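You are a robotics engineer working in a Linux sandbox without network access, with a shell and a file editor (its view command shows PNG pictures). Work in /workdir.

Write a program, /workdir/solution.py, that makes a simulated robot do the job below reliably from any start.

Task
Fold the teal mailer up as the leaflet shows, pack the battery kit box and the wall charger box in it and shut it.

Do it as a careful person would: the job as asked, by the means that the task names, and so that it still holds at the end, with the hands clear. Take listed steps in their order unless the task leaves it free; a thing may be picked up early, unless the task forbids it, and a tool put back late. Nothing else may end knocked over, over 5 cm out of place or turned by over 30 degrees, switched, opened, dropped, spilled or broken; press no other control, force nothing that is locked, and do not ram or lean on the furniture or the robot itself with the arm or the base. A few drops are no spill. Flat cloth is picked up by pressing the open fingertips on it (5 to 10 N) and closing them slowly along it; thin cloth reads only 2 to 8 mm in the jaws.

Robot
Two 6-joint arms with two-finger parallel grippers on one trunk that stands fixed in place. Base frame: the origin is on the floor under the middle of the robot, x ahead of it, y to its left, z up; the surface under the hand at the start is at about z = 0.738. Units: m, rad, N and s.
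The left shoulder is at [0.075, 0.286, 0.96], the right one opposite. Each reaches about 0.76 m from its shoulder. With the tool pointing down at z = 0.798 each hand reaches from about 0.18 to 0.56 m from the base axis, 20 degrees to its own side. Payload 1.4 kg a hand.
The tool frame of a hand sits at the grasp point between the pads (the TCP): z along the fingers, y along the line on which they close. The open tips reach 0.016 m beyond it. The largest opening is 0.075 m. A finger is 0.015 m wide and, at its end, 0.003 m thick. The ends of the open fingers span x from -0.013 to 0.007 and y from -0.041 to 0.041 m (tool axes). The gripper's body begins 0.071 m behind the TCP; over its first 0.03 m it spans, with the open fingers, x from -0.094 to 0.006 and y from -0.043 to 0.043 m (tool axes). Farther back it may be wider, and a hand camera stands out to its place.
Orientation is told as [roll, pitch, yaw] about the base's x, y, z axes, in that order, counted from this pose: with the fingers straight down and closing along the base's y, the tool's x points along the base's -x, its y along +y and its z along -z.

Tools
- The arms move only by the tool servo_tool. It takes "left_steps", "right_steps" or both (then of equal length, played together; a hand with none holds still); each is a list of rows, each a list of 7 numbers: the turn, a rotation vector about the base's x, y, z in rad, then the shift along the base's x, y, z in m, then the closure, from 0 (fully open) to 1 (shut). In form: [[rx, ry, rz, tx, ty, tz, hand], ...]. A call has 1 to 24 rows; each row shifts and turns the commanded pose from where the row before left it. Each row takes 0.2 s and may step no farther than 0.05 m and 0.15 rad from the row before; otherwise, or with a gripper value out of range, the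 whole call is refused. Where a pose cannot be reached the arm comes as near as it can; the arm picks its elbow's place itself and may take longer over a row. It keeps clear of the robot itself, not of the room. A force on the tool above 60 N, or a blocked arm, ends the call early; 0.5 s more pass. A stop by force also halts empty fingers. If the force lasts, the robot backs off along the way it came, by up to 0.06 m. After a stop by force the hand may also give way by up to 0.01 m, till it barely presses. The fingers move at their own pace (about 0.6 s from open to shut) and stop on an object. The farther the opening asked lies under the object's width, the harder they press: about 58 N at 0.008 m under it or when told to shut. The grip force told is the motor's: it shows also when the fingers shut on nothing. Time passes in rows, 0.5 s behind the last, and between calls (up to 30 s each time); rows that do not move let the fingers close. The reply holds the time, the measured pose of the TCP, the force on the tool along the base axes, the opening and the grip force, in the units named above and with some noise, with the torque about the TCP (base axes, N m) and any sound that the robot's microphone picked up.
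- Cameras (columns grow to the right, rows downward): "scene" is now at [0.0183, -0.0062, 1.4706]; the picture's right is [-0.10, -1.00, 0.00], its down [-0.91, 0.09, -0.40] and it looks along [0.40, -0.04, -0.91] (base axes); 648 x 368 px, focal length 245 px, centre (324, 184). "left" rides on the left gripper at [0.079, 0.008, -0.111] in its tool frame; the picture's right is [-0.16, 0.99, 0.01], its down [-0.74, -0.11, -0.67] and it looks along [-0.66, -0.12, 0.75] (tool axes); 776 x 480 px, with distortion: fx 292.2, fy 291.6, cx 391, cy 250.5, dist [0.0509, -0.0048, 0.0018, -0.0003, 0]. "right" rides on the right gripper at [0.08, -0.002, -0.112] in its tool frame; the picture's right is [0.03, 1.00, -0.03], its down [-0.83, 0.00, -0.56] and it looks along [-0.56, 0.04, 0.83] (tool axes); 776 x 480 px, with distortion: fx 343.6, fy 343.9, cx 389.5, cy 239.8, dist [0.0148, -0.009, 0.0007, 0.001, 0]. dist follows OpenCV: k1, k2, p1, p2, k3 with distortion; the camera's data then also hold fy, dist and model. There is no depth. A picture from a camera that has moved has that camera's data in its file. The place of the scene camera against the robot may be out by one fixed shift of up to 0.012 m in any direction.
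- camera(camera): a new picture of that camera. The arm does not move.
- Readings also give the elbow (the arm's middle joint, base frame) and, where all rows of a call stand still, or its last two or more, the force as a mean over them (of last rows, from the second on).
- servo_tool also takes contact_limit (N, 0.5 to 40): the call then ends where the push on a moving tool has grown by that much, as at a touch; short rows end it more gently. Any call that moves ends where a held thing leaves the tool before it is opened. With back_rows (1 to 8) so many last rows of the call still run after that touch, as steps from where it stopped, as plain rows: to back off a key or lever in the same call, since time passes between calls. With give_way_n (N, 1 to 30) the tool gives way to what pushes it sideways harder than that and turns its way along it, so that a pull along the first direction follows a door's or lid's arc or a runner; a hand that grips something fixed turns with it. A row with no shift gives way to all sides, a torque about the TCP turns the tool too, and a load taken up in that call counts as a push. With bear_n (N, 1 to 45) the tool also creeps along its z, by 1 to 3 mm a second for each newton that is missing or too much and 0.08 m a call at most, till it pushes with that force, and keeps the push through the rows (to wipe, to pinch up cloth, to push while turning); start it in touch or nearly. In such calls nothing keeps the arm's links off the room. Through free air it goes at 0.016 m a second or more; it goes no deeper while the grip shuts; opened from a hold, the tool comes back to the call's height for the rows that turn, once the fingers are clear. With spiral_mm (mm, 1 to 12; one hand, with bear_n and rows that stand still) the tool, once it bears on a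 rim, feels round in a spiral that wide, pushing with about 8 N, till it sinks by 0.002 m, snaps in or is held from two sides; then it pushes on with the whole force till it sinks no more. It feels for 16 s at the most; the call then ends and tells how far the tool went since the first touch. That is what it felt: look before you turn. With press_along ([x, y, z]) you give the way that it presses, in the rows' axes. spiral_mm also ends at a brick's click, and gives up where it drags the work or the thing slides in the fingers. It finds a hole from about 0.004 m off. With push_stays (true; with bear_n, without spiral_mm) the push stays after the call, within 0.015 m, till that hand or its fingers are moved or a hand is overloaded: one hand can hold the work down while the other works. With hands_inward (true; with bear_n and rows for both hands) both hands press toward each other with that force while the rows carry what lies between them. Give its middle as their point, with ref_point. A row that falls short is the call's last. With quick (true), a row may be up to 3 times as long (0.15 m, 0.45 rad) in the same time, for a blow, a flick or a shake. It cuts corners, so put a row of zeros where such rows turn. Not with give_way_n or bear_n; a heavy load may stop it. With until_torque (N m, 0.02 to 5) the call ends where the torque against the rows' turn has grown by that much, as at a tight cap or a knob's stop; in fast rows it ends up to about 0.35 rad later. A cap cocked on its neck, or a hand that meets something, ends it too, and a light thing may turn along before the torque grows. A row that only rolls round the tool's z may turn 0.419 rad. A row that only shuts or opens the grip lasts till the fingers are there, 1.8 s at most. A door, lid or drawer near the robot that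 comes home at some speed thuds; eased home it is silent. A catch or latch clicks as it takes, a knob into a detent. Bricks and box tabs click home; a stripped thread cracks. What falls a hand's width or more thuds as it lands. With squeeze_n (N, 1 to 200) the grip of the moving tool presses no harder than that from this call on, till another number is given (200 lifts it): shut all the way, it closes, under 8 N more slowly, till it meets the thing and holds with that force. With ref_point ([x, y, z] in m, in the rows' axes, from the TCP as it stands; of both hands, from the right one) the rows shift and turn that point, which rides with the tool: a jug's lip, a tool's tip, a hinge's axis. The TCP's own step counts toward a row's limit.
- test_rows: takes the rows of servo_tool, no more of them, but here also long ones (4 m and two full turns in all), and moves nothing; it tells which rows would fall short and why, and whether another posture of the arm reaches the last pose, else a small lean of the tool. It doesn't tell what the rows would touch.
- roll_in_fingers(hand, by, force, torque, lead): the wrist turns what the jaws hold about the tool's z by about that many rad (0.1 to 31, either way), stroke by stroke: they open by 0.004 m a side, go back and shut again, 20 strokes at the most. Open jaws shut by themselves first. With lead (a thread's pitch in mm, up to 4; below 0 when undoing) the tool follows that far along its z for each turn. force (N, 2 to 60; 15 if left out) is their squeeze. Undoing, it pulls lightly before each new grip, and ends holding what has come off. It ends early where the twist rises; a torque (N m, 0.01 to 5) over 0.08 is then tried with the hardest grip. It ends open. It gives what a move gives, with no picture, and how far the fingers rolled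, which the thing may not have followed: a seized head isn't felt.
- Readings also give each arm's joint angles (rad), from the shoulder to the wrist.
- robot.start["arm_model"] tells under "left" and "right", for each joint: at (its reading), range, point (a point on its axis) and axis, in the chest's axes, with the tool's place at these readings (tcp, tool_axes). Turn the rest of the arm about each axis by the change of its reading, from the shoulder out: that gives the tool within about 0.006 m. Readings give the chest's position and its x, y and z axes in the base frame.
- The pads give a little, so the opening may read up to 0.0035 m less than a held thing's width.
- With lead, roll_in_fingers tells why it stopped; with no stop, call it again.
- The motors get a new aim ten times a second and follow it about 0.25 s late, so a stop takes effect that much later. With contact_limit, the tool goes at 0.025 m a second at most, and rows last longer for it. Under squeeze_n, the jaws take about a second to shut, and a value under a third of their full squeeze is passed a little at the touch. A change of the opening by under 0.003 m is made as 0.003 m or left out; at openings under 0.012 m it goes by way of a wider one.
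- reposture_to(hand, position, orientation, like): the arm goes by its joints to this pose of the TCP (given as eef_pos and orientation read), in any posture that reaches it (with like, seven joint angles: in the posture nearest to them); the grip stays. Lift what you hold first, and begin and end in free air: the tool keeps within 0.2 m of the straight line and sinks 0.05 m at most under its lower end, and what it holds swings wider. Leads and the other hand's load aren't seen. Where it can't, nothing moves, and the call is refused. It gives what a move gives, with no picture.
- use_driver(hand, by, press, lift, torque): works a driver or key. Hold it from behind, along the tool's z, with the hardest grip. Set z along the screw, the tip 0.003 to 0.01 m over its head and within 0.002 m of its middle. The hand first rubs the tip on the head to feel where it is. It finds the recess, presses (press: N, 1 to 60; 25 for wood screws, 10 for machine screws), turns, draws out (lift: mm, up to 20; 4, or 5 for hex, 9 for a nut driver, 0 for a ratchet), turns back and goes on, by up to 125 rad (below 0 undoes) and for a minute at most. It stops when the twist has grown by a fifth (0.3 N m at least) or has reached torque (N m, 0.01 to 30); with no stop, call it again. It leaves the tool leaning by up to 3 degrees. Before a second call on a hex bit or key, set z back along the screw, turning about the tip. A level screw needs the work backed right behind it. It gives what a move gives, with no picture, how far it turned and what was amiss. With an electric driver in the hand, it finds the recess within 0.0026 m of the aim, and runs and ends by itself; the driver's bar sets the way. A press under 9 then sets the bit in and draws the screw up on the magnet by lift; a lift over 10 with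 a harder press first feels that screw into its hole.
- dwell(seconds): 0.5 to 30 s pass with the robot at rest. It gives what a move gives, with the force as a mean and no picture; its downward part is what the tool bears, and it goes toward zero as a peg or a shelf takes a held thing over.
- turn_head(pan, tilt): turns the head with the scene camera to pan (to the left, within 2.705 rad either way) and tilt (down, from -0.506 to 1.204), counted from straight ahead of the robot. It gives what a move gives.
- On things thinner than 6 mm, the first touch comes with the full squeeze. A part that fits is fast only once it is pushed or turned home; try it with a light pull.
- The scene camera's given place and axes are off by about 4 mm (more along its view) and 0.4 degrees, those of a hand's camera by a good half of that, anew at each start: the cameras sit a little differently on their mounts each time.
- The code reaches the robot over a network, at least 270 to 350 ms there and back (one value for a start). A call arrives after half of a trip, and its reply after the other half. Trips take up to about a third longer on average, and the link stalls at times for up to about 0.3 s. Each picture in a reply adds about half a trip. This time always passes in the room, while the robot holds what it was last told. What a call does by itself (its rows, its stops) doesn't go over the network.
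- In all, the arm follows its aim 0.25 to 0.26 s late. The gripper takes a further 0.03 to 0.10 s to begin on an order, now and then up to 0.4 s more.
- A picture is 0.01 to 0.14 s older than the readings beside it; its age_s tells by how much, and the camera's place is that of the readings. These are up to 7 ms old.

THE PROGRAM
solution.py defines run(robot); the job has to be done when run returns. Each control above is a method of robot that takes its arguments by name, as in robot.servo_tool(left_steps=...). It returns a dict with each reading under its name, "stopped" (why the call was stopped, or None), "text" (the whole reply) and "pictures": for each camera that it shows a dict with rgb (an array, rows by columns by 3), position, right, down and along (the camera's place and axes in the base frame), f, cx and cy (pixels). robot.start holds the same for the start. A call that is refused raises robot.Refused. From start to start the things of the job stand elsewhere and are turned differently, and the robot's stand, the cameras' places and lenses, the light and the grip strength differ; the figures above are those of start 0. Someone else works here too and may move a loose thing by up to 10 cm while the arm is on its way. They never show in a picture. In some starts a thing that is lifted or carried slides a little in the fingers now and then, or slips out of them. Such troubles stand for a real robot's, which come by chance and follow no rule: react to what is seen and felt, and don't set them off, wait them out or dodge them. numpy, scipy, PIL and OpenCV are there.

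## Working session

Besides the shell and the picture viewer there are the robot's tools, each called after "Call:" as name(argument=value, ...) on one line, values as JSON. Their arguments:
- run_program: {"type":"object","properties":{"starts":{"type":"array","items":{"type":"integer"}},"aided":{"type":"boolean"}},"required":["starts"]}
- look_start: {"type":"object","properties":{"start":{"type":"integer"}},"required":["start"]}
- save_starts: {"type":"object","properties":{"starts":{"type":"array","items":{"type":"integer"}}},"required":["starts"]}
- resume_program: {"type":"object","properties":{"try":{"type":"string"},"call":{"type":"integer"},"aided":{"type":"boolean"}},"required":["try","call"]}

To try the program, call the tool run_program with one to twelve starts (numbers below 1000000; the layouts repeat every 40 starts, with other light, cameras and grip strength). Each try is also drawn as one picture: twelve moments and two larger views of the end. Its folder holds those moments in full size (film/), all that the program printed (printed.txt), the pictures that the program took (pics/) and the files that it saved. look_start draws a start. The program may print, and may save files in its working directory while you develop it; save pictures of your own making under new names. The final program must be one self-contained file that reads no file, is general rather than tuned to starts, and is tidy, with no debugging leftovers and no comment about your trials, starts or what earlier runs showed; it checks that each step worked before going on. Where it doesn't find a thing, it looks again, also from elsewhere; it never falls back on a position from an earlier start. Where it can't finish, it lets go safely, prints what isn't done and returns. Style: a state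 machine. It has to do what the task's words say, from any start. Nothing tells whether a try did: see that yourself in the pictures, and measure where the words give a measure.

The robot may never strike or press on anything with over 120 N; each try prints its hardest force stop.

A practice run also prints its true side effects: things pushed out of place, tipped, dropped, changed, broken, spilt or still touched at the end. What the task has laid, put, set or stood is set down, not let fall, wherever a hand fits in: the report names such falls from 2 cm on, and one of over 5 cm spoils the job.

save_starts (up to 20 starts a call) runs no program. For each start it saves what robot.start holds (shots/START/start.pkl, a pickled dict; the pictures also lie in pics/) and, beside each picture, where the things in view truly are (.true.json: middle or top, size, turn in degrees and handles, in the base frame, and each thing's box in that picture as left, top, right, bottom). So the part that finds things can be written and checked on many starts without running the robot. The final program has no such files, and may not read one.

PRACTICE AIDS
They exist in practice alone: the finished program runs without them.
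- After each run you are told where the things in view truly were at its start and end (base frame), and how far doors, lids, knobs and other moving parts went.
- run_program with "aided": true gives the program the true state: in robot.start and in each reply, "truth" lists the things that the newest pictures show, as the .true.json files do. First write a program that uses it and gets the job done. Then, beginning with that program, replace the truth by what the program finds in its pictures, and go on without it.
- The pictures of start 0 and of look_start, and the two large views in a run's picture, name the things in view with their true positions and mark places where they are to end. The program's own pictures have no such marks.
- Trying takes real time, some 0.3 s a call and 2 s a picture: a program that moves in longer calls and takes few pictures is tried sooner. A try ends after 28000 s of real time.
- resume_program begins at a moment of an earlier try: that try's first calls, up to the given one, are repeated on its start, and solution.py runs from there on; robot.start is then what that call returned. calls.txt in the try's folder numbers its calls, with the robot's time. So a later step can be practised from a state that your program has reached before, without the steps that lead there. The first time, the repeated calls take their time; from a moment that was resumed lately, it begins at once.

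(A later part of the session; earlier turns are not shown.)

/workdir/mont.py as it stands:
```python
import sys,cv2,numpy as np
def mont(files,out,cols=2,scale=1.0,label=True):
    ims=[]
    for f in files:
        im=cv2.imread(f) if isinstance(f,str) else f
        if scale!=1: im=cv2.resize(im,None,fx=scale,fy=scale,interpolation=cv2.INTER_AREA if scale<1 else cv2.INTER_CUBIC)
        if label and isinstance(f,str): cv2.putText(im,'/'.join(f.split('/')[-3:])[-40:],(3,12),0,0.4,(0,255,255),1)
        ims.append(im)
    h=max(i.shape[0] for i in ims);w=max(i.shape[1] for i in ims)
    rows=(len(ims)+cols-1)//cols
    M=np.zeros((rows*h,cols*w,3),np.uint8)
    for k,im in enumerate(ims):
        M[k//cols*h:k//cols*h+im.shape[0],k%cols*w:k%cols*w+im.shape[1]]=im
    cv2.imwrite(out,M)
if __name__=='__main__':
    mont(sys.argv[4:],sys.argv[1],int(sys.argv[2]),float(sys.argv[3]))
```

```bash
cd /workdir && head -c 29000 src/m_job.py
```

```text
# ---------------------------------------------------------------- looking and handling

TABLE_ABOUT = 0.738


class Moved(Trouble):
    """A thing no longer lies where it was seen."""


def hidden_creases(m):
    """The creases that can hardly be seen under a side wall that is rolled over."""
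    return [name for side in HANDS for name in side_parts(side)[1 if m.rolled(side) else 3:] if m.angles[side + " outer"] > 30]


def doubts(m, changed=()):
    """How far the mailer may be off from what is known of it."""
    fast = [name for side in HANDS if m.latched(side) for name in (side + " outer", "front", "back")]
    creases = [0.5 if name in hidden_creases(m) else 12 if name in changed else 1.5 if name in fast else 6 if m.angles[name] > 6 else 2
               for name in NAMES[1:]]
    return spread(0.008, 0.05, creases, tilt=0.1 if 3 < m.angles["back"] < 35 else 0.002)


def track_mailer(views, states):
    """Fit the mailer to pictures after a step that was to lead it through these states, and may have stopped short."""
    changed = [name for name in NAMES[1:] if np.ptp([state.angles[name] for state in states]) > 4]

    def best(guesses, *others):
        return max([*others, *(Sighting(views, guess, doubts(guess, changed)) for guess in guesses)], key=lambda s: s.score)

    def differ(a, b):
        return np.abs(a.stack - b.stack)[:, :3, :3].max() > 0.25 or np.abs(a.place - b.place)[:3, 3].max() > 0.015

    guesses = []
    for state in states[::-1]:
        rocked = [state.lying(), state.lying(state.angles["back"])] if 3 < state.angles["back"] < 70 else [state]
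        guesses += [guess for guess in rocked if all(differ(guess, other) for other in guesses)]
    seen = best(guesses)
    if seen.share() < 0.5:
        seen = best([search_mailer(views[-1], guess, 45) for guess in {states[0], states[-1]}], seen)
    for crease in NAMES[1:]:
        shares = [seen.share(name, unseen=crease not in changed) for name in NAMES if crease in (name, PANELS[name].parent)]
        if min(shares) < 0.4 and crease not in hidden_creases(seen.mailer):
            angle = seen.best_angle(crease)
            if abs(angle - seen.mailer.angles[crease]) > 7:
                seen = best([seen.mailer.bent({crease: angle})], seen)
    return best([seen.mailer])


def parts(paths, first, last):
    return {path.hand: path.stops[first:last] for path in paths}


class Worker:
    """Keeps track of the mailer and the boxes, and carries motions out."""

    def __init__(self, robot):
        self.rig = Rig(robot)
        self.arms = self.rig.arms
        self.planner = Planner(self.arms)
        self.things = self.planner.things
        self.mailer = None
        self.table = None
        self.calibrated_at = None
        self.handling = None
        self.holder = None
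        self.passed = []
        self.clicked = set()

    @property
    def cartons(self):
        return [self.things[name] for name in CARTONS if name in self.things]

    def plan(self, *choices, limit=0.016, tries=4):
        """Paths for the choice of motions that fits the room best."""
        fits = []
        for scatter in (0, 0.5, 0.7, 0.7)[:tries]:
            for motions in choices:
                fits.append(self.planner.fit(motions, scatter))
            paths, lack, _ = min(fits, key=lambda fit: fit[2])
            if lack < 0.004:
                break
        if lack > limit:
            raise Trouble("there is no room for a motion")
        return paths

    def travel(self, goals, openings=None):
        """Bring the arms to these joint angles and openings, one after the other."""
        openings = dict.fromkeys(HANDS, 0.0) | (openings or {})

        def go(hand, q):
            arm = self.arms[hand]
            if np.allclose(q, arm.goal_q, atol=1e-3) and arm.opening == openings[hand]:
                return True
            room = self.planner.lacks(self.planner.bodies(hand, arm.goal_q, openings[hand]), self.mailer).max() < 0.002
            for opening in dict.fromkeys([openings[hand]] * int(room) + [arm.opening]):
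                route = self.planner.route(hand, q, opening, self.mailer)
                if route:
                    self.rig.open_to(hand, opening)
                    self.rig.swing({hand: route})
                    self.rig.open_to(hand, openings[hand])
                    return True
            return False

        waiting = [hand for hand, q in goals.items() if not go(hand, q)]
        if waiting and (waiting[1:] or len(goals) == 1) and not np.any(self.arms[OTHER[waiting[0]]].push):
            go(OTHER[waiting[0]], self.arms[OTHER[waiting[0]]].rest)
        if not all(go(hand, goals[hand]) for hand in waiting):
            raise Trouble("an arm finds no free way")

    def approach(self, paths):
        self.travel({path.hand: path.joints[0] for path in paths}, {path.hand: path.stops[0].opening for path in paths})

    def follow(self, path, first=1, last=None, holder=None):
        """Go along a part of a path; the holding hand braces against the push."""
        stops = path.stops[first:last]
        cuts = [0] + [k + 1 for k, stop in enumerate(stops[:-1]) if stop.exact or stop.then] + [len(stops)]
        for a, b in zip(cuts, cuts[1:]):
            moves, end = {path.hand: stops[a:b]}, stops[b - 1]
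            if holder:
                held = holder.stops[-1]
                moves[holder.hand] = [replace(held, force=held.force - np.multiply(stop.force, [0.5, 0.5, 0]))
                                      for stop in stops[a:b]]
            self.passed += [stop.mailer for stop in stops[a:b]]
            self.rig.move(moves)
            if end.then:
                getattr(self.rig, end.then)(path.hand, end)
            elif end.exact and np.any(end.force):
                self.rig.press_on(path.hand)
            elif end.exact:
                if np.linalg.norm(gap(self.arms[path.hand].tip, end.pose)[0]) > 0.011:
                    raise Trouble("something is in the way of the fingers")
                self.rig.settle([path.hand])

    def hold(self, holder):
        self.approach([holder])
        self.check_stayed()
        self.follow(holder)
        self.holder = holder.hand

    def let_go(self, holder):
        self.holder = None
        self.rig.move({holder.hand: holder.stops[-2::-1]})

    def withdraw(self):
        """Let go and draw each hand back along its fingers, as far as there is room."""
        holder, self.holder = self.holder, None
        for hand in sorted(HANDS, key=lambda hand: hand == holder):
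            self.rig.relax(None if hand == holder else holder)
            arm = self.arms[hand]
            for back in (0.11, 0.08, 0.05, 0.025) if arm.tip[2, 3] < self.planner.table + 0.25 else ():
                stop = Stop(pose(0.3 * back * EZ) @ arm.goal @ pose(-0.8 * back * EZ), arm.opening)
                q, miss = arm.solve(stop.pose, arm.goal_q)
                bodies = self.planner.bodies(hand, q, arm.opening)
                if max(miss - 0.01, 0.015 - deck_gap(bodies[1]), self.planner.lack_between(bodies, self.planner.bodies(OTHER[hand]))) < 0.005:
                    self.rig.move({hand: [stop]})
                    break

    def find_blank(self):
        """Find the flat blank from the head; the level that it lies on tells how the head's camera sits."""
        for pan in (0.1, 0.5, -0.3):
            self.rig.call("turn_head", pan=pan, tilt=1.05)
            view = self.rig.look("scene")
            view.cov = np.diag(np.repeat([0.002, 0.007], 3) ** 2)
            seen = Sighting([view], search_mailer(view, Mailer(pose([0.4, 0.1, TABLE_ABOUT]))), spread(0.01, 0.05, 0.1, 0.01))
            seen = Sighting([view], seen.mailer.lying(), spread(0.005, 0.02, 0.1, 0.01))
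            if seen.share() > 0.55:
                self.rig.scene_fix = self.rig.scene_fix @ inv(view.pose) @ seen.cameras[0]
                view.pose = seen.cameras[0]
                self.mailer = Mailer(seen.mailer.lying().place)
                self.planner.table = self.mailer.place[2, 3] - HALF_CARD
                return view
        raise Trouble("the flat mailer is not to be seen")

    def calibrate(self):
        """Learn each arm's errors from how the flat blank looks in its camera."""
        for hand, arm in self.arms.items():
            for figures in SURVEY:
                paths, lack, _ = self.planner.fit({hand: partial(survey, self.mailer, *figures)})
                if lack > 0.005:
                    continue
                self.approach(paths)
                seen = Sighting([self.rig.look(hand)], self.mailer, spread(1e-5, 1e-5, 0.01, 1e-5, 1e-5))
                if seen.counts[0] > 50 and seen.share() > 0.55:
                    arm.calibrate(seen.cameras[0], seen.cov[-6:, -6:])
            self.travel({hand: arm.rest})
            if len(arm.sightings) < 4:
                raise Trouble("a hand's camera does not find the mailer")
        self.calibrated_at = self.mailer.place

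    def spot_cartons(self, views, within=0.16):
        """Note where the boxes lie, if so near to where they were; gives the names of those that no view shows."""
        missing = []
        for name in CARTONS:
            known = self.things.get(name)
            found = [(misfit, carton) for view in views for misfit, carton in search_carton(view, name, self.mailer, self.planner.table)
                     if not known or np.linalg.norm(gap(known.place, carton.place)[0]) < within]
            if found:
                self.things[name] = min(found, key=lambda pair: pair[0])[1]
            else:
                missing.append(name)
        return missing

    def seek(self, name):
        """Look for a box with the hands' cameras, first where it was last seen."""
        spots = [self.things[name].place[:2, 3]] if name in self.things else []
        for x, y in spots + [(x, y) for y in (-0.15, -0.4, 0.1, 0.4) for x in (0.35, 0.55)]:
            hand = "right" if y < 0.15 else "left"
            with suppress(Trouble):
                self.approach(self.plan({hand: partial(look_at, self.mailer, np.array([x, y, self.planner.table]), 330, 70)}))
                if name not in self.spot_cartons([self.rig.look("scene"), self.rig.look(hand)], 0.6):
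                    self.handling = None
                    return
        raise Trouble(f"the {name} is not to be found")

    def see(self):
        """See how the mailer and the boxes are now."""
        views = [self.rig.look(name) for name in (*HANDS, "scene")]
        seen = track_mailer(views, [*self.passed, self.mailer])
        if seen.share() < 0.35:
            raise Trouble("the mailer does not look as it should")
        m = seen.mailer.lying(seen.mailer.tilt * (seen.mailer.tilt > 2))
        for side in filter(m.rolled, HANDS):
            m = m.bent(dict(zip(side_parts(side), [90] * 5 if side in self.clicked else [88, 50, 105, 90, 90])))
        self.clicked = set(filter(m.latched, HANDS))
        self.mailer = Mailer(pose((self.planner.table + HALF_CARD - m.hinge[2]) * EZ) @ m.place, m.angles)
        self.spot_cartons(views[::-1])

    def observe(self, expected=None):
        """Step back and look."""
        self.passed.insert(0, self.mailer)
        self.mailer = expected or self.mailer
        self.approach(self.plan({hand: partial(watch, self.mailer) for hand in HANDS}, limit=0.05))
        for hand in HANDS:
            self.rig.fix_aim(hand)
        self.see()
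        self.passed = []

    def check_stayed(self):
        """Make sure that nobody has moved the mailer while the arms were on their way."""
        seen = Sighting([self.rig.look("scene")], self.mailer, doubts(self.mailer))
        shift, turn = gap(self.mailer.place, seen.mailer.place)
        if len(seen.fits) > 25 and (seen.share() < 0.35 or np.linalg.norm(shift) > 0.005 or abs(turn[2]) > 0.04):
            raise Moved("the mailer has been moved")

    def begin(self, *choices):
        paths = self.plan(*choices)
        self.approach(paths[::-1])
        self.check_stayed()
        return paths

    def pairs(self, motion, hold, hands=HANDS):
        return [{hand: partial(motion, self.mailer.lying()), OTHER[hand]: partial(hold, self.mailer)} for hand in hands]

    def fold(self, motion, hold, hands=HANDS):
        """One of these hands makes the motion while the other holds the mailer."""
        work, holder = self.plan(*self.pairs(motion, hold, hands))
        self.hold(holder)
        self.mailer = holder.stops[-1].mailer
        self.approach([work])
        self.rig.clicks = 0
        try:
            self.follow(work, holder=holder)
        finally:
            if motion is fold_side:
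                self.passed.append(self.mailer.bent(dict(zip(side_parts(work.hand), SPRUNG_SIDE))))
                self.clicked |= {work.hand} if self.rig.clicks else set()
        self.let_go(holder)
        self.observe(work.stops[-1].mailer)

    def start_walls(self):
        """Bend the back wall's crease by swinging the base up, and the front wall's by pressing the base down again."""
        m = self.mailer.tipped(self.mailer.angles["back"])
        hands = sorted(HANDS, key=lambda hand: -m.point("front", -135, SIDE[hand] * 50)[0] + 0.005 * SIDE[hand])
        for swing, hand in product((86, 78, 70, 60), hands):
            (holder,), lack, _ = self.planner.fit({OTHER[hand]: partial(hold_back_far, m, swing=swing)})
            if lack < 0.003:
                break
        self.hold(holder)
        self.mailer = m
        work, flattener = self.plan(*self.pairs(partial(raise_front, swing=swing), partial(flatten_base, swing=swing), [hand]))
        self.approach([work])
        swung = sum(not stop.held for stop in work.stops)
        self.follow(work, last=swung)
        self.let_go(holder)
        self.mailer = flattener.stops[0].mailer
        self.approach([flattener])
        self.follow(flattener)
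        self.follow(work, swung, holder=flattener)
        self.let_go(flattener)
        self.observe(work.stops[-1].mailer)

    def slide_mailer(self, spot):
        m = self.mailer.lying()
        way = sliding_way(m, self.table, spot)
        holds = {hand: hold_wall if m.latched(hand) else hold_outer if m.angles[hand + " outer"] < 20 else hold_inside
                 for hand in HANDS}
        paths = self.begin({hand: partial(drag, hold, way) for hand, hold in holds.items()})
        self.passed += way
        self.rig.move(parts(paths, 1, 4))
        self.rig.slide(parts(paths, 4, -4))
        self.rig.move(parts(paths, -4, None))
        self.observe(way[-1])

    def reach_carton(self, hand, name, motion):
        """Bring the hand over a box and look at it from there; gives the path for where the box truly lies."""
        for _ in range(3):
            guess = self.things[name]
            path, = self.plan({hand: motion(guess)}, tries=1)
            self.approach([path])
            found, misfit = fit_carton(self.rig.look(hand), guess, self.mailer)
            if misfit > 0.3:
                break
            self.things[name] = found = found.facing(guess.heading)
            if np.linalg.norm((spot_of(found) - spot_of(guess))[:2]) < 0.012 and np.cos(found.heading - guess.heading) > 0.98:
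                return self.plan({hand: motion(found)}, tries=1)[0]
        raise Moved(f"the {name} has been moved")

    def grips(self, hand, carton, goals, height):
        """The box, turned the way that the hand takes it, and the first of the goals that it can be carried to."""
        away = carton.place[:2, 3] - SHOULDER[hand]
        ends = [end for end in map(carton.facing, (carton.heading, carton.heading + np.pi)) if end.place[:2, 0] @ unit(away) > -0.3]
        for goal in goals:
            for end in ends:
                if self.planner.fit({hand: partial(shift_carton, self.mailer, goal, height, end)})[1] < 0.005:
                    return end, goal
        return None

    def carry(self, name, goals_for, height):
        """Carry a box to the first that suits of a hand's goals; a box that can't be gripped is slid nearer first."""
        self.handling, carton = name, self.things[name]
        hands = sorted(HANDS, key=lambda hand: np.linalg.norm(carton.place[:2, 3] - SHOULDER[hand]) + 0.1 * SIDE[hand])
        for hand in hands:
            self.travel({OTHER[hand]: self.arms[OTHER[hand]].rest})
            if stretch(hand, spot_of(carton)[None])[0] < 0.1 and (grip := self.grips(hand, carton, goals_for(hand), height)):
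                self.things[name], goal = grip
                self.move_carton(hand, name, goal, height)
                break
            if stretch(hand, spot_of(carton)[None])[0] > 0 or hand == hands[-1]:
                others = taken(self.mailer, [other for other in self.cartons if other.name != name])
                goal = nearer_spot(carton, hand, self.table, others)
                self.follow(self.reach_carton(hand, name, lambda carton: partial(slide_carton, self.mailer, goal, carton)))
                self.things[name] = replace(carton, place=goal)
                break
        self.seek(name)

    def move_carton(self, hand, name, goal, height):
        rig, arm = self.rig, self.arms[hand]
        path = self.reach_carton(hand, name, lambda carton: partial(shift_carton, self.mailer, goal, height, carton))
        over, _, around, above, there = path.stops
        self.follow(path, last=3)
        rig.open_to(hand, 0, squeeze_n=12)
        carton = self.things[name]
        if abs(arm.width - carton.size[1]) > 0.008:
            raise Trouble(f"the fingers have missed the {name}")
        arm.cargo = replace(self.things.pop(name), place=inv(around.pose) @ carton.place)
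        try:
            rig.move({hand: [replace(over, opening=0)]})
            self.travel({hand: path.joints[3]})
            rig.settle([hand])
            self.check_stayed()
        except Trouble:
            if arm.width > 0.02:
                self.travel({hand: path.joints[0]})
                self.set_down(hand, around, over)
            raise
        else:
            self.set_down(hand, there, above)
        finally:
            if arm.cargo:
                self.things[name], arm.cargo = replace(carton, place=pose([*arm.tip[:2, 3], self.table.z])), None

    def set_down(self, hand, there, above):
        rig, arm = self.rig, self.arms[hand]
        rig.move({hand: [there.shifted(0.012 * EZ, opening=0, exact=False)]})
        rig.settle([hand])
        rig.move({hand: [there.shifted(-0.001 * EZ, opening=0, speed=0.03)]})
        carton, arm.cargo = arm.cargo, None
        self.things[carton.name] = replace(carton, place=there.pose @ carton.place)
        rig.open_to(hand, there.opening, squeeze_n=200)
        rig.move({hand: [above]})


# ---------------------------------------------------------------- the job

class Stuck(Exception):
    """A step has been tried too often."""


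class Job(Worker):
    """A state machine. Each state checks its step against what was last seen and names the next state;
    after anything is done to the mailer, the checks begin again from the first."""

    def __init__(self, robot):
        super().__init__(robot)
        self.tries = Counter()
        self.state = "survey"

    def count(self, step, most=4):
        self.tries[step] += 1
        if self.tries[step] > most:
            raise Stuck(f"{step} did not work")

    def attempt(self, motion, hold, side=None):
        self.count(f"{side or ''} {motion.__name__}".strip().replace("_", " "))
        self.fold(motion, hold, [side] if side else HANDS)
        return "clear"

    def packed(self, carton):
        corners = apply(inv(self.mailer.place), carton.points(FLANKS))
        return bool((np.abs(corners[..., :2]) < [0.071, 0.107]).all())

    def survey(self):
        self.count("finding the things")
        self.rig.swing({hand: [arm.rest] for hand, arm in self.arms.items()})
        view = self.find_blank()
        missing = self.spot_cartons([view])
        self.calibrate()
        for name in missing:
            self.seek(name)
        self.table = self.things["surroundings"] = Table(view, self.mailer, self.cartons)
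        return "clear"

    def clear(self):
        """Put the boxes out of the way of the folding."""
        if all(map(self.mailer.latched, HANDS)):
            return "place"
        zone = working_zone(self.mailer, self.table)
        for carton in sorted(self.cartons, key=lambda carton: carton.place[0, 3]):
            others = taken(self.mailer, [other for other in self.cartons if other is not carton])
            spots = partial(parking_spots, carton, table=self.table, zone=zone, others=others)
            now, best = crowding(carton, [spot_of(carton), spot_of(replace(carton, place=spots("right")[0]))], zone)
            step = f"moving the {carton.name} aside"
            if now > best + (0.04 if self.tries[step] else 0.005) and self.tries[step] < 6:
                self.count(step, 6)
                self.carry(carton.name, spots, 0.035)
                return "clear"
        return "place"

    def place(self):
        """Slide the mailer to where both hands can work on it."""
        m = self.mailer.lying()
        spot = best_spot(m, self.table)
        now, best = awkwardness(m, self.table, np.array([spot_of(m), spot]))
        if now > best + 2 and np.linalg.norm((spot - spot_of(m)) * [1, 0.6, 0.15]) > 0.008 and self.tries["sliding the mailer"] < 8:
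            self.count("sliding the mailer", 8)
            self.slide_mailer(spot)
            return "clear"
        if max(m.angles.values()) < 4 and np.linalg.norm(gap(self.calibrated_at, m.place)[0]) > 0.08:
            self.travel({hand: arm.rest for hand, arm in self.arms.items()})
            self.mailer = Mailer(m.place)
            self.calibrate()
        return "walls"

    def walls(self):
        angles = self.mailer.angles
        if angles["back"] < 3.5:
            return self.attempt(tip_base, hold_back)
        if angles["front"] < 25 or angles["back"] < 16:
            self.count("raising the front wall")
            self.start_walls()
            # A lid that has not come up was caught under the leaflet's edge.
            self.table.margin += 0.012 * (self.mailer.angles["back"] < 16)
            return "clear"
        if angles["back"] < 35:
            return self.attempt(raise_back, hold_base)
        if angles["back"] < 70 and max(angles[side + " back ear"] for side in HANDS) < 45:
            return self.attempt(crease_back, hold_side)
        if angles["front"] < 70 and max(angles[side + " front ear"] for side in HANDS) < 45:
            return self.attempt(crease_front, hold_base_rear)
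        return "ears"

    def ears(self):
        for side in HANDS:
            for ear, motion in ((" back ear", crease_back_ear), (" front ear", twist_front_ear)):
                if self.mailer.angles[side + ear] < 66 and self.mailer.angles[side + " outer"] < 20:
                    return self.attempt(motion, hold_side, side)
        return "sides"

    def sides(self):
        m = self.mailer
        for side in (side for side in HANDS if not m.latched(side)):
            outer, top, inner = (m.angles[name] for name in side_parts(side)[:3])
            tries = self.tries[f"{side} fold side"]
            if m.point(side + " inner", 0, SIDE[side] * 250)[2] - m.place[2, 3] < 0.01 + 0.004 * tries and outer < 30:
                return self.attempt(lift_side, hold_inside, side)
            if outer < 32 and top + inner > 60:
                return self.attempt(pull_side, hold_inside, side)
            for wall, motion in (("front", stand_front), ("back", stand_back)):
                if m.angles[wall] < 83 and self.tries["stand " + wall] <= tries and not m.latched(OTHER[side]):
                    self.tries["stand " + wall] += 1
                    self.fold(motion, hold_side, [side])
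                    return "clear"
            return self.attempt(fold_side, hold_inside, side)
        return "pack"

    def pack(self):
        for carton, y in zip(self.cartons, (0.033, -0.038)):
            if not self.packed(carton):
                self.count(f"packing the {carton.name}", 6)
                self.carry(carton.name, lambda hand: [self.mailer.place @ pose([0.002, y, HALF_CARD])], 0.09)
                return "clear"
        return "flaps"

    def flaps(self):
        angles = self.mailer.angles
        if angles["lid"] < 25:
            for side in HANDS:
                if angles[side + " wing"] < 38:
                    return self.attempt(twist_wing, hold_wall, side)
            if angles["flap"] < 36:
                return self.attempt(twist_flap, hold_wall)
        return "shut"

    def shut(self):
        m = self.mailer
        if m.angles["lid"] < 28:
            self.count("leading the wings in")
            paths = self.begin({hand: partial(lead_wings, m) for hand in HANDS})
            self.passed += [stop.mailer for stop in paths[0].stops]
            self.rig.move(parts(paths, 1, 2))
            self.rig.settle(HANDS)
            self.rig.move(parts(paths, 2, None))
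            self.observe(paths[0].stops[-1].mailer.bent({"lid": 45}))
            return "clear"
        if m.angles["back"] + m.angles["lid"] < 176:
            return self.attempt(tuck_flap, hold_rim)
        return "finish"

    def recover(self):
        """Let go, step back and look again."""
        self.count("recovering", 16)
        self.withdraw()
        if not self.table:
            return "survey"
        with suppress(Trouble):
            self.see()
        self.observe()
        if self.handling:
            self.seek(self.handling)
        return "clear"

    def finish(self):
        self.travel({hand: arm.rest for hand, arm in self.arms.items()})
        return "done"

    def give_up(self):
        with suppress(Trouble):
            self.withdraw()
            if self.mailer:
                self.finish()
        return "done"

    def step(self):
        try:
            self.state = getattr(self, self.state)()
        except Stuck as why:
            print(f"Not done: {why}, so the mailer is not folded, packed and shut.")
            self.state = "give_up"
        except Trouble as why:
            print(f"In state {self.state}: {why}")
            self.state = "recover"


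def run(robot):
    job = Job(robot)
    while job.state != "done":
        job.step()
```

```bash
cd /workdir && tail -c +29001 src/m_job.py; cat src/e_rig.py
```

```text
# ---------------------------------------------------------------- the robot as a whole

class Trouble(Exception):
    """A step did not work out."""


def attitude(heading, tilt=0.0, roll=0.0):
    """A hand's turn, in degrees: its body lies towards the heading from its tips; tilt swings the tips that way."""
    return rotv(heading * DEG * EZ) @ rotv(roll * DEG * EX) @ rotv(-tilt * DEG * EY) @ TOOL_DOWN


@dataclass
class Stop:
    """A pose of the fingertips on a path, the opening (mm) and push (N) there, and what the mailer does then.

    The fingers may touch and clasp what is named. The push acts at a point told from the fingertips."""
    pose: np.ndarray
    opening: float = 0.0
    force: tuple = (0.0, 0.0, 0.0)
    mailer: Mailer = None
    touch: tuple = ()
    clasp: tuple = ()
    speed: float = 0.08
    pause: int = 0
    exact: bool = False
    then: str = None
    held: bool = True
    at: tuple = (0.0, 0.0, 0.0)

    def shifted(self, by, **changes):
        return replace(self, pose=pose(by) @ self.pose, **changes)

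    def rows_from(self, last):
        shift, turn = gap(last.pose, self.pose)
        return 1 + int(max(np.linalg.norm(shift) / (0.2 * self.speed), np.linalg.norm(turn) / min(0.1, 1.5 * self.speed),
                           np.linalg.norm(np.subtract(self.force, last.force)) / min(4, 80 * self.speed),
                           abs(self.opening - last.opening) / 8 * (self.speed < 0.07)))


class Rig:
    """Moves the fingertips to true poses and takes pictures."""

    def __init__(self, robot):
        self.robot = robot
        self.arms = {hand: Arm(robot.start, hand) for hand in HANDS}
        self.scene_fix = np.eye(4)
        self.clicks = 0

    def call(self, name, **arguments):
        try:
            reply = getattr(self.robot, name)(**arguments)
        except self.robot.Refused as refusal:
            raise Trouble(f"a call was refused: {refusal}") from refusal
        for arm in self.arms.values():
            arm.take(reply)
        self.clicks += sum(line.count("click") for line in reply["text"].split("\n") if line.startswith("heard"))
        return reply

    def look(self, name):
        view = View(name, self.robot.camera(camera=name)["pictures"][name])
        if name == "scene":
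            view.pose = view.pose @ self.scene_fix
        else:
            arm = self.arms[name]
            arm.q = arm.solve_read(view.pose @ inv(arm.mount), arm.q)
            view.pose = arm.true_camera(arm.q, arm.way)
            doubt = np.interp(len(arm.sightings), [0, 1, 5, 7], [6, 3.5, 2.5, 1])
            view.cov = np.diag(np.repeat([0.003, 0.012], 3) * doubt) ** 2
        for hand, arm in self.arms.items():
            balls = arm.balls(arm.q, arm.width / MM)
            view.hide(np.vstack([balls[:2 * len(FINGER) + 25], balls[-6:]]) if hand == name else balls)
        return view

    def send(self, aims, **options):
        """Send one call's worth of aims. Gives how many are done, and why the call was cut short if it was."""
        rows, ends = {hand: [] for hand in aims}, [0]
        count = len(next(iter(aims.values())))
        for k in range(int(np.ceil(count / np.ceil(count / 22)))):
            gaps = {hand: gap(self.arms[hand].aim, aims[hand][k][0]) for hand in aims}
            pieces = 1 + int(max(max(np.linalg.norm(shift) / 0.048, np.linalg.norm(turn) / 0.145)
                                 for shift, turn in gaps.values()))
            if k and ends[-1] + pieces > 24:
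                break
            ends.append(ends[-1] + pieces)
            for hand, (shift, turn) in gaps.items():
                self.arms[hand].aim, opening = aims[hand][k]
                rows[hand] += [np.r_[turn / pieces, shift / pieces, np.clip(1 - opening / WIDE, 0, 1)].tolist()] * pieces
        reply = self.call("servo_tool", **{hand + "_steps": rows[hand] for hand in aims}, **options)
        why = reply["stopped"] or next((line for line in reply["text"].split("\n") if "out of reach" in line), None)
        if not why:
            return len(ends) - 1, None
        for hand in HANDS if reply["stopped"] else aims:
            self.arms[hand].aim, self.arms[hand].aim_known = read_pose(reply, hand), False
        row = re.search(r"row (\d+)", why)
        return int(np.searchsorted(ends, int(row[1]) if row else 1)) - 1, why

    def play(self, aims, **options):
        """Go through lists of aims. Card that slips from the fingers, or a row a little short, is no reason to stop."""
        hitches, carrying = 0, any(self.arms[hand].cargo for hand in aims)
        while any(aims.values()):
            done, why = self.send(aims, **options)
            if why:
                hitches += 1
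                short = re.search(r"short by ([\d.]+) m", why)
                done += bool(short)
                if hitches > 8 or not (float(short[1]) < 0.05 if short else "left the tool" in why and not carrying):
                    raise Trouble(why)
            aims = {hand: rest[done:] for hand, rest in aims.items()}

    def fix_aim(self, hand):
        """After a call that was cut short, tell the robot the hand's aim anew."""
        arm = self.arms[hand]
        turn = Rotation.from_matrix(arm.aim[:3, :3] @ TOOL_DOWN).as_euler("xyz")
        if arm.aim_known:
            return
        with suppress(Trouble):
            self.call("reposture_to", hand=hand, position=arm.aim[:3, 3].tolist(), orientation=turn.tolist(),
                      like=np.insert(arm.aim_q, 2, 0).tolist())
            arm.aim_known = True

    def move(self, paths, **options):
        """Lead the fingertips along straight lines through stops; the hands pass their k-th stops together."""
        arms = {hand: self.arms[hand] for hand in paths}
        last = {hand: Stop(arm.goal, arm.opening, arm.push) for hand, arm in arms.items()}
        rows, first = {hand: [] for hand in paths}, {hand: arm.opening for hand, arm in arms.items()}
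        for stops in zip(*paths.values()):
            stops = dict(zip(paths, stops))
            count = max(stops[hand].rows_from(last[hand]) for hand in paths)
            for hand, arm in arms.items():
                a, b = last[hand], stops[hand]
                arm.push_at = b.at
                for u in np.arange(1, count + 1) / count:
                    arm.push = (1 - u) * np.asarray(a.force) + u * np.asarray(b.force)
                    arm.opening = (1 - u) * a.opening + u * b.opening
                    rows[hand].append(arm.row_to(arm.solve(blend(a.pose, b.pose, u), arm.goal_q)[0]))
                rows[hand] += [arm.row_to(arm.goal_q)] * max(stop.pause for stop in stops.values())
            last = stops
        if any(opening != first[hand] for hand in paths for _, opening in rows[hand]):
            # The fingers answer about a row sooner than the arm.
            for hand in paths:
                aims, openings = zip(*rows[hand])
                rows[hand] = list(zip(aims + aims[-1:], (first[hand],) + openings))
        self.play(rows, **options)

    def settle(self, hands, within=0.0012, tries=3):
        """Trim the aims until the fingertips rest where they should."""
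        for _ in range(tries):
            rows = {}
            for hand in hands:
                arm = self.arms[hand]
                if np.linalg.norm(gap(arm.tip, arm.goal)[0]) > within:
                    goal = arm.goal_q
                    short = goal - arm.q
                    arm.trim += 0.8 * short * (short * arm.way > 0)
                    arm.trim += 0.5 * short * (short * arm.way <= 0)
                    arm.goal_q = goal - short * (np.abs(short) > 0.002)
                    rows[hand] = [arm.row_to(goal)]
            if not rows:
                return
            self.play(rows)

    def press_on(self, hand, within=0.001, tries=5):
        """Push harder until the fingertips have got as far as they should against what resists them."""
        arm = self.arms[hand]
        way = unit(arm.push)
        for _ in range(tries):
            short = gap(arm.tip, arm.goal)[0] @ way
            if short < within:
                return
            stiffness = 1 / (way @ arm.compliance() @ way)
            self.move({hand: [Stop(arm.goal, arm.opening, arm.push + min(3.0, 0.3 + stiffness * short) * way)]})

    def slide(self, paths):
        """Drag what the hands hold along these stops, and pull harder at the end until it has come all the way."""
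        arms = {hand: self.arms[hand] for hand in paths}
        offsets = {hand: gap(arm.tip, arm.goal)[0] for hand, arm in arms.items()}
        self.move(paths)
        for _ in range(4):
            shorts = {hand: (gap(arm.tip, arm.goal)[0] - offsets[hand]) * [1, 1, 0] for hand, arm in arms.items()}
            if max(map(np.linalg.norm, shorts.values())) < 0.004:
                return
            self.move({hand: [Stop(arm.goal, arm.opening, arm.push + np.clip(200 * shorts[hand], -1.5, 1.5), pause=1)]
                       for hand, arm in arms.items()})

    def ratchet(self, hand, stop):
        """Squeeze again and again until the doubled wall is as thin as it should be."""
        arm, stop = self.arms[hand], replace(stop, speed=0.08)
        for _ in range(8):
            if arm.width > 0.0105:
                self.move({hand: [replace(stop, opening=arm.width / MM + 7, pause=1), stop]})
        if arm.width < 0.005:
            raise Trouble("the side wall has slipped from the fingers")

    def press_home(self, hand, stop):
        """Press as hard as the robot allows, with the fingers loose and rocked against the wall by turns, until the tabs click."""
        arm = self.arms[hand]
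        for rock in (-4, 2, -5, 5, -3):
            more = np.clip(49 - np.linalg.norm(arm.force), -4, min(6, 52 - np.linalg.norm(arm.push)))
            rocked = pose(stop.at, rotv(SIDE[hand] * rock * DEG * stop.pose[0, :3])) @ pose(np.negative(stop.at))
            self.move({hand: [replace(stop, pose=stop.pose @ rocked, opening=stop.opening + 4 * (rock < 0),
                                      force=arm.push + more * unit(arm.push))]})
            if self.clicks:
                return

    def relax(self, holder=None):
        """Let the arms rest where they are and open the fingers; only a hand that holds the mailer down goes on doing so."""
        for hand, arm in self.arms.items():
            arm.push, arm.trim, arm.goal_q = -10.0 * (hand == holder) * EZ, np.zeros(6), arm.q
            if not arm.cargo and arm.width > 0.001 and hand != holder:
                arm.opening = np.clip(arm.width / MM + 12, 44, WIDE)
        self.play({hand: [arm.row_to(arm.q)] * 3 for hand, arm in self.arms.items()}, squeeze_n=200)

    def open_to(self, hand, opening, **options):
        if opening != self.arms[hand].opening:
            self.arms[hand].opening = opening
            self.play({hand: [(self.arms[hand].aim, opening)]}, **options)

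    def swing(self, routes):
        """Go by the joints through these lists of joint angles, all hands in the same time."""
        ways, lengths = {}, {}
        for hand, route in routes.items():
            arm = self.arms[hand]
            knots = [arm.goal_q, *route]
            ways[hand] = np.vstack([knots[0]] + [np.linspace(a, b, 9)[1:] for a, b in zip(knots, knots[1:])])
            poses = [arm.chain(q)[0] for q in ways[hand]]
            lengths[hand] = np.cumsum([0] + [max(np.linalg.norm(shift) / 0.04, np.linalg.norm(turn) / 0.13, 1e-6)
                                             for shift, turn in map(gap, poses, poses[1:])])
        sizes = np.r_[0.3, np.ones(int(max(length[-1] for length in lengths.values()))), 0.5, 0.2, 0.06]
        rows = {}
        for hand, length in lengths.items():
            arm, rows[hand] = self.arms[hand], []
            for u in np.cumsum(sizes) / sizes.sum() * length[-1]:
                arm.trim *= 0.7
                rows[hand].append(arm.row_to(np.array([np.interp(u, length, joint) for joint in ways[hand].T])))
        self.play(rows)
        for hand in routes:
            self.arms[hand].learn_lag()
```

```bash
cd /workdir && cat src/z_dev.py; cat mk.sh; cat exp/w1.py; cat exp/f0.py
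```

```text
import pickle, time, os, traceback, glob, hashlib
np.set_printoptions(precision=1, suppress=True, linewidth=200)
TRUE={n:'teal mailer '+{'front':'front wall','back':'back wall','flap':'tuck flap'}.get(n,n.replace('wing','lid wing').replace('outer','outer wall').replace('inner','inner wall').replace('top','wall top')) for n in PANELS if n!='base'}
SHORT={n:{'lid':'lid','flap':'flap'}.get(n,''.join(w[0] if w in HANDS else w[0].upper() for w in n.split())) for n in TRUE}
def log(*a,end='\n'):
    with open('log.txt','a') as f: f.write(' '.join(map(str,a))+end)
def key_of(r): return hashlib.md5(repr([r.get(k) for k in ('left_eef_pos','right_eef_pos','left_joint angles','right_joint angles','left_force')]).encode()).hexdigest()[:8]
class Spy:
    def __init__(s, robot, n=0):
        s.r=robot; s.n=n; s.start=robot.start; s.Refused=robot.Refused; s.truth={}; s.note(robot.start); s.last=robot.start; s.t=0
    def note(s, r):
        for t in r.get('truth') or []: s.truth[t['name']]=t; t['n']=s.n
        s.t=r.get('time_s',0)
    def __getattr__(s, name):
        f=getattr(s.r,name)
        def g(**k):
            s.n+=1; r=f(**k); s.last=r
            if name=='camera': s.note(r)
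            for l in r['text'].split('\n'):
                if not any(l.startswith(p) for p in ('left_','right_','time_s','chest','head pan','left joints','right joints','taken','stops so far')): log('   [%d] %s'%(s.n,l[:110]))
            return r
        return g
def plain(o):
    if isinstance(o,Spy): return None
    if isinstance(o,Counter): return o
    if isinstance(o,dict): return {k:plain(v) for k,v in o.items()}
    if isinstance(o,list): return [plain(v) for v in o]
    if isinstance(o,View): return ('__view__',o.name,dict(rgb=o.rgb,f=o.focal[0],fy=o.focal[1],cx=o.centre[0]+.5,cy=o.centre[1]+.5,dist=o.dist,position=o.pose[:3,3],right=o.pose[:3,0],down=o.pose[:3,1],along=o.pose[:3,2]),o.cov,np.packbits(o.free))
    if type(o).__name__ in ('Job','Rig','Arm','Planner','Mailer','Carton','Table'): return ('__obj__',type(o).__name__,plain(o.__dict__))
    return o
def rich(o):
    if isinstance(o,Counter): return o
    if isinstance(o,dict): return {k:rich(v) for k,v in o.items()}
    if isinstance(o,list): return [rich(v) for v in o]
    if isinstance(o,tuple) and o and isinstance(o[0],str):
        if o[0]=='__obj__':
            c=globals()[o[1]]; x=c.__new__(c); x.__dict__.update(rich(o[2])); return Mailer(x.place,x.angles) if c is Mailer else x
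        if o[0]=='__view__':
            v=View(o[1],o[2]); v.cov=o[3]; v.free=np.unpackbits(o[4])[:v.free.size].reshape(v.free.shape); return v
    return o
def load(path,robot=None):
    n,st=pickle.load(open(path,'rb')); job=rich(st)
    job.arms=job.planner.arms=job.rig.arms; job.things=job.planner.things
    job.rig.robot=Spy(robot,n) if robot else None
    job.__dict__.setdefault('clicked',set()); job.__dict__.setdefault('holder',None)
    return job
def ck(run,n=None): return load(sorted(glob.glob('/workdir/runs/%s/ck_%s_*.pkl'%(run+'*'*(len(run)==3),'*' if n is None else '%04d'%n)))[-1])
def fm(v,k=1000,p=0): return ','.join('%.*f'%(p,x*k) for x in v)
def told(paths): return ' '.join("%s%s%s"%(p.hand[0], str(np.round(p.values).astype(int).tolist()).replace(' ',''), " ".join("%s%d@%d" % (n, l.max() / MM, l.argmax()) for n, l in zip("RMTDO", p.lacks.T) if l.max() > 0.003)) for p in paths)
def hook(cls,name):
    def deco(f):
        old=getattr(cls,name); setattr(cls,name,lambda *a,**k:f(old,*a,**k))
    return deco
def instrument(job):
    S=job.rig.robot; G=globals(); G['print']=log; tr=track_mailer
    def track(views,states):
        t0=time.process_time(); seen=tr(views,states); before,expected=states[0],states[-1]; m=seen.mailer; T={n:S.truth[t]['now'] for n,t in TRUE.items() if t in S.truth and S.truth[t]['n']>S.n-3}
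        pickle.dump(plain(dict(views=views,states=list(states),true=T)),open('sight_%04d.pkl'%S.n,'wb'))
        log(' %d saw %.2f'%(S.n,seen.share()),'@%s/%.1f'%(fm(m.place[:2,3]),m.heading/DEG) if np.linalg.norm((spot_of(m)-spot_of(before))*[1,1,.1])>.003 else '','tilt%.1f'%(np.arccos(m.place[2,2])/DEG) if m.place[2,2]<.9997 else '',
            *['%s=%.0f%s'%(SHORT[n],a,'(%.0f)'%T[n] if abs(T.get(n,a)-a)>3 else '') for n,a in m.angles.items() if abs(a-before.angles[n])>4 or abs(a-expected.angles[n])>8 or abs(T.get(n,a)-a)>6],'%.0fs'%(time.process_time()-t0))
        return seen
    G['track_mailer']=track
    @hook(Worker,'plan')
    def _(old,s,*c,**k):
        t=time.process_time(); name=next(iter(c[0].values())).func.__name__; lim=k.pop('limit',None); p=old(s,*c,limit=9,**k); l=s.planner.lacks_of(p); b=l[-len(p[0].stops):]
        if name not in ('watch','look_at','shift_carton') or l.max()>0.004: log('%d PLAN'%S.n,name,told(p),'B%d@%d'%(b.max()/MM,b.argmax()) if b.max()>.003 else '','%.0fs'%(time.process_time()-t))
        if l.max()>(lim or old.__kwdefaults__['limit']): raise Trouble("there is no room for a motion")
        return p
    @hook(Rig,'move')
    def _(old,s,paths,**k):
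        if STEP and WATCH[0]<=S.n<WATCH[1] and len(next(iter(paths.values())))>1:
            for i in range(len(next(iter(paths.values())))): s.move({h:p[i:i+1] for h,p in paths.items()},**k)
            return
        try: old(s,paths,**k)
        finally:
            B=inv(job.mailer.lying().place)
            with open('moves.txt','a') as f: f.write('%d'%S.n+''.join(' |%s %s e%s F%s p%s w%.1f q%.2f'%(h[0],fm((B@a.tip)[:3,3]),fm(B[:3,:3]@gap(a.goal,a.tip)[0],p=1),fm(B[:3,:3]@a.force,1),fm(B[:3,:3]@a.push,1),a.width*1000,a.q[2]) for h,a in s.arms.items() if h in paths or np.any(a.push))+'\n')
        if WATCH[0]<=S.n<WATCH[1]:
            for c in WATCH[2:]: s.look(c)
            log('   %d true'%S.n,*['%s=%.0f'%(SHORT[n],S.truth[t]['now']) for n,t in TRUE.items() if t in S.truth and S.truth[t]['n']>S.n-3 and abs(S.truth[t]['now']-job.mailer.angles[n])>3])
    @hook(Worker,'spot_cartons')
    def _(old,s,*a):
        was=dict(s.things); r=old(s,*a)
        for c in s.cartons:
            if c.name not in was or np.linalg.norm(gap(c.place,was[c.name].place)[0])>0.006 or abs(np.sin(c.heading-was[c.name].heading))>0.1: log('  box',c.name[0],fm(c.place[:2,3]),'%.0f'%(c.heading/DEG),'was %s %.0f'%(fm(was[c.name].place[:2,3]),was[c.name].heading/DEG) if c.name in was else '')
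        return r
    @hook(Arm,'calibrate')
    def _(old,s,*a): s.fit=old(s,*a)
    @hook(Worker,'calibrate')
    def _(old,s):
        old(s); log('cal',*[np.round(a.fit,1) for a in s.arms.values()])
WATCH=(0,0); UNTIL=lambda job:False; SETUP=lambda job:None
def run(robot):
    if robot.start.get('time_s',9)>1:
        f=glob.glob('/workdir/runs/%s/ck_%04d*.pkl'%FROM) or glob.glob('/workdir/runs/%s*/ck_%04d*.pkl'%FROM)
        job=load(f[-1],robot); log('resumed',f[-1])
    else: job=Job(Spy(robot))
    instrument(job); S=job.rig.robot; saved=S.n; SETUP(job); t0=time.time(); r0=job.tries['recovering']
    try:
        while job.state!='done' and not UNTIL(job) and job.tries['recovering']<r0+MOST:
            job.step()
            if S.n>saved:
                saved=S.n; pickle.dump((S.n,plain(job)),open('ck_%04d_.pkl'%S.n,'wb'))
    except Exception: log(traceback.format_exc()[-900:])
    log('END',job.state,S.n,'real %.0f cpu %.0f'%(time.time()-t0,time.process_time()))
MOST=4; STEP=False
cat src/[a-y]_*.py src/z_dev.py $1 > solution.py; [ -n "$2" ] && echo "FROM=('$2',$3)" >> solution.py; python3 -m py_compile solution.py
MOST=1; WATCH=(428,520,'scene'); STEP=True
UNTIL=lambda job:job.rig.robot.n>425
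@hook(Rig,'ratchet')
def _(old,s,*a):
    old(s,*a); globals()['STEP']=False
MOST=2
```

```bash
cd /workdir && cat runs/086_start2/log.txt | tail -50; ls runs/086_start2/pics | tail -30; cat crop.py; cat src/d_blank.py | head -120
```

```text
resumed /workdir/runs/085_start2/ck_0422_.pkl
422 PLAN fold_side r[6,32,34,50]O4@1 l[-14,35,37,29,4]M4@1 B5@19 10s
   429 true lT=82 lI=98
   434 true lT=82 lI=98 rT=9 rI=22
   436 true lT=82 lI=98 rO=16 rT=12 rI=25
   438 true lT=82 lI=98 rO=43 rT=9 rI=21
   440 true lT=82 lI=98 rFE=87 rO=67 rT=7 rI=18
   442 true lT=82 lI=98 rFE=89 rO=86 rI=17
   444 true lT=82 lI=98 rFE=90 rBE=90 rO=90 rT=10 rI=22
   446 true lT=82 lI=98 rFE=90 rBE=90 rO=90 rT=25 rI=29
   448 true lT=82 lI=98 rFE=90 rBE=90 rO=90 rT=30 rI=29
   [449] stopped in row 4 (right hand): the force on the tool passed its limit at 60 N (the readings are from after the
In state sides: stopped in row 4 (right hand): the force on the tool passed its limit at 60 N (the readings are from after the stop); the commanded pose is now the measured one
END recover 449 real 62 cpu 12
484_scene.json
484_scene.png
486_scene.json
486_scene.png
491_scene.json
491_scene.png
496_scene.json
496_scene.png
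498_scene.json
498_scene.png
500_scene.json
500_scene.png
502_scene.json
502_scene.png
504_scene.json
504_scene.png
506_scene.json
506_scene.png
508_scene.json
508_scene.png
510_scene.json
510_scene.png
import sys,cv2
from mont import mont
def crop(f,box=(230,70,430,230),z=4): return cv2.resize(cv2.imread(f)[box[1]:box[3],box[0]:box[2]],None,fx=z,fy=z,interpolation=cv2.INTER_CUBIC)
if __name__=='__main__':
    mont([crop(f) if 'scene' in f else cv2.imread(f) for f in sys.argv[3:]],'tmp/m.png',int(sys.argv[1]),float(sys.argv[2]))


# ---------------------------------------------------------------- the mailer

HALF_CARD = 1.5 * MM


def mailer_panels():
    """Name: parent, a point of the crease, the way out from it and the outline, all on the flat blank in mm."""
    def strip(x0, x1, y):
        return [(x0, -y), (x1, -y), (x1, y), (x0, y)]

    flap = [(265.4, 91), (306, 91), (314, 89), (321, 84.5), (326, 78), (327, 70)]
    panels = {"base": (None, (0, 0), (1, 0), strip(-66.4, 66.4, 108.2)),
              "front": ("base", (-66.4, 0), (-1, 0), strip(-135.5, -66.4, 104.9)),
              "back": ("base", (66.4, 0), (1, 0), strip(66.4, 135.6, 104.9)),
              "lid": ("back", (135.6, 0), (1, 0), strip(135.6, 265.4, 96.9)),
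              "flap": ("lid", (265.4, 0), (1, 0), flap + [(x, -y) for x, y in flap[::-1]])}
    ear = [(70, 104.9), (133.3, 104.9), (131, 141), (117.7, 166.4), (74, 166.4), (70.8, 163)]
    wing = [(138, 96.9), (140, 107), (145, 117), (152, 127), (163, 137), (176, 146.5), (192, 156), (238, 156),
            (257, 96.9)]
    for side, s in SIDE.items():
        for name, parent, x, y, outline in (
                ("front ear", "front", -66.4, 104.9, [(-x, y) for x, y in ear]),
                ("back ear", "back", 66.4, 104.9, ear),
                ("wing", "lid", 135.6, 96.9, wing),
                ("outer", "base", 0, 108.2, [(-67.5, 108.2), (67.5, 108.2), (67.5, 177.3), (-67.5, 177.3)]),
                ("top", side + " outer", 0, 177.3, [(-63.5, 177.3), (63.5, 177.3), (63.2, 184.1), (-63.2, 184.1)]),
                ("inner", side + " top", 0, 184.1, [(-63.2, 184.1), (63.2, 184.1), (60.5, 250.3), (-60.5, 250.3)])):
            panels[f"{side} {name}"] = (parent, (x, s * y), (0, s), [(u, s * v) for u, v in outline])
    return panels


class Panel:
    def __init__(self, parent, crease, out, outline):
        self.parent = parent
        self.crease = np.r_[crease, 0] * MM
        self.out = np.r_[out, 0.0]
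        self.axis = cross(self.out, EZ)
        corners = np.c_[outline, np.zeros(len(outline))] * MM
        if cross(corners, np.roll(corners, -1, 0))[:, 2].sum() < 0:
            corners = corners[::-1]
        self.corners = corners
        self.normals = cross(unit(np.roll(corners, -1, 0) - corners), EZ)
        self.sides = np.resize(np.c_[self.normals[:, :2], -(self.normals * corners).sum(1)], (12, 3))


PANELS = {name: Panel(*data) for name, data in mailer_panels().items()}
NAMES = list(PANELS)
SIDES = np.array([panel.sides for panel in PANELS.values()])


class Mailer:
    """The pose of the mailer's base and the angle of each crease in degrees."""

    def __init__(self, place, angles=None):
        self.place = place
        self.angles = dict.fromkeys(NAMES[1:], 0.0) | (angles or {})
        self.frames = {"base": place}
        for name, angle in self.angles.items():
            panel = PANELS[name]
            turn = rotv(angle * DEG * panel.axis)
            self.frames[name] = self.frames[panel.parent] @ pose(panel.crease - turn @ panel.crease, turn)
        self.stack = np.array(list(self.frames.values()))
        self.heading = np.arctan2(-place[0, 1], place[1, 1])
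        self.tilt = np.arccos(min(place[2, 2], 1)) / DEG
        self.level = rotv(self.heading * EZ)
        self.hinge = apply(place, PANELS["back"].crease)

    def bent(self, angles):
        return Mailer(self.place, self.angles | angles)

    def at(self, x, y, heading):
        return Mailer(flat_pose(x, y, self.place[2, 3], heading), self.angles)

    def rolled(self, side):
        """An outer wall stays upright only if the inner wall is rolled over it."""
        return self.angles[side + " outer"] > 78

    def latched(self, side):
        return self.rolled(side) and self.angles[side + " top"] + self.angles[side + " inner"] > 160

    def turned(self, angle):
        return Mailer(pose(self.place[:3, 3], rotv(angle * EZ) @ self.place[:3, :3]), self.angles)

    def lying(self, tilt=0.0):
        """The mailer turned about the back wall's crease until its base lies on the table, or is tipped by so much."""
        return Mailer(pose(self.hinge, self.level @ rotv(tilt * DEG * EY)) @ pose(-PANELS["back"].crease), self.angles)

    def tipped(self, angle):
        """The mailer with its back wall on the table and its base turned up."""
        return self.bent({"back": angle}).lying(angle)

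    def point(self, name, x, y, z=0.0):
        """Where the point of a panel is now that lies at x, y, z (mm) on the flat blank."""
        return apply(self.frames[name], np.array([x, y, z]) * MM)

    def vector(self, name, x, y, z):
        return self.frames[name][:3, :3] @ [x, y, z]

    def locate(self, points):
        """For each panel and point: how far it lies beyond the outline, and how high over the middle of the card."""
        local = (points - self.stack[:, None, :3, 3]) @ self.stack[:, :3, :3]
        beyond = (SIDES[..., :2] @ local[..., :2].transpose(0, 2, 1) + SIDES[..., 2:]).max(1)
        return np.maximum(beyond, 0), local[..., 2]

    def hits(self, eye, points):
        """For each panel and point: how far behind the point the ray from the eye meets the panel, if it does."""
        start, local = ((p - self.stack[:, None, :3, 3]) @ self.stack[:, :3, :3] for p in (eye, points))
        share = start[..., 2] / (start[..., 2] - local[..., 2] + 1e-12)
        met = start[..., :2] + share[..., None] * (local - start)[..., :2]
        inside = (SIDES[..., :2] @ met.transpose(0, 2, 1) + SIDES[..., 2:]).max(1) < 0
        return np.where(inside & (share > 0), (share - 1) * np.linalg.norm(points - eye, axis=1), np.inf)

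    def pierced(self, starts, ends):
        """Does any of these straight lines pass through the card?"""
        (a, first), (b, second) = self.locate(starts), self.locate(ends)
        return bool(((a + b == 0) & (first * second < 0)).any())

    def gaps(self, balls):
```

```bash
cd /workdir && ls runs/086_start2 runs/086_start2/film; cat runs/086_start2/moves.txt | tail -14; python3 crop.py 2 0.8 runs/086_start2/pics/50[468]_scene.png runs/086_start2/pics/510_scene.png
```

```text
runs/086_start2:
calls.txt
ck_0449_.pkl
film
film.png
log.txt
moves.txt
pics
printed.txt
solution.py

runs/086_start2/film:
00_915s.png
01_963s.png
02_1032s.png
03_1048s.png
04_1059s.png
05_1064s.png
06_1069s.png
07_1071s.png
08_1073s.png
09_1077s.png
10_1081s.png
11_1082s.png
425 |l -20,34,3 e-5.4,-0.8,-0.9 F-1,0,21 p0,0,-18 w0.0 q2.16
427 |l -20,34,3 e-5.3,-0.7,-1.0 F0,0,20 p0,0,-18 w0.0 q2.16 |r 5,-267,1 e-0.4,-1.0,-0.0 F-5,-4,6 p0,0,0 w0.0 q2.44
428 |l -20,34,3 e-5.4,-0.7,-1.0 F0,1,19 p0,0,-18 w0.0 q2.16 |r 8,-242,2 e2.1,-2.6,0.0 F-1,-4,5 p0,0,0 w0.0 q2.48
433 |l -20,34,3 e-5.2,-0.9,-0.9 F-0,1,22 p0,-0,-18 w0.0 q2.16 |r 9,-233,23 e3.1,-3.3,-4.1 F1,-4,-1 p-0,0,0 w0.0 q2.50
435 |l -20,34,4 e-5.2,-1.2,-0.5 F0,2,23 p-0,-1,-18 w0.0 q2.16 |r 6,-209,53 e0.1,5.1,1.5 F2,-1,-2 p0,1,1 w0.0 q2.51
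437 |l -19,33,4 e-4.2,-1.5,-0.2 F-0,2,22 p0,-1,-18 w0.0 q2.16 |r 5,-177,90 e-0.9,6.7,1.8 F-0,-2,-2 p-0,1,1 w0.0 q2.50
439 |l -19,33,4 e-4.5,-1.6,-0.3 F-0,1,21 p0,-1,-18 w0.0 q2.16 |r 0,-138,110 e-5.4,7.5,-0.9 F0,-1,-3 p-0,1,-0 w0.0 q2.47
441 |l -19,33,4 e-4.5,-1.6,-0.3 F-1,1,22 p0,-1,-18 w0.0 q2.16 |r -2,-102,116 e-7.2,8.0,-0.8 F-2,-3,2 p-0,1,-1 w0.0 q2.44
443 |l -19,33,4 e-4.4,-1.6,-0.2 F0,1,21 p0,-1,-18 w0.0 q2.16 |r -2,-105,94 e-7.5,10.7,3.0 F-1,-0,4 p-0,1,-1 w61.7 q2.48
445 |l -20,34,3 e-5.3,-0.9,-0.7 F1,1,21 p0,-0,-18 w0.0 q2.16 |r -2,-89,82 e-8.1,7.3,0.7 F-6,-7,6 p-0,1,-1 w61.7 q2.45
447 |l -19,34,3 e-5.0,-0.7,-0.9 F1,-0,21 p0,-0,-18 w0.0 q2.16 |r -2,-87,80 e-7.4,0.4,5.4 F-11,-15,17 p-0,0,-2 w61.5 q2.42
449 |l -12,33,9 e2.6,-2.1,4.8 F-1,2,5 p0,0,-18 w0.0 q2.15 |r 2,-85,69 e-3.7,3.1,22.9 F0,-0,1 p0,0,-3 w65.0 q2.38
```

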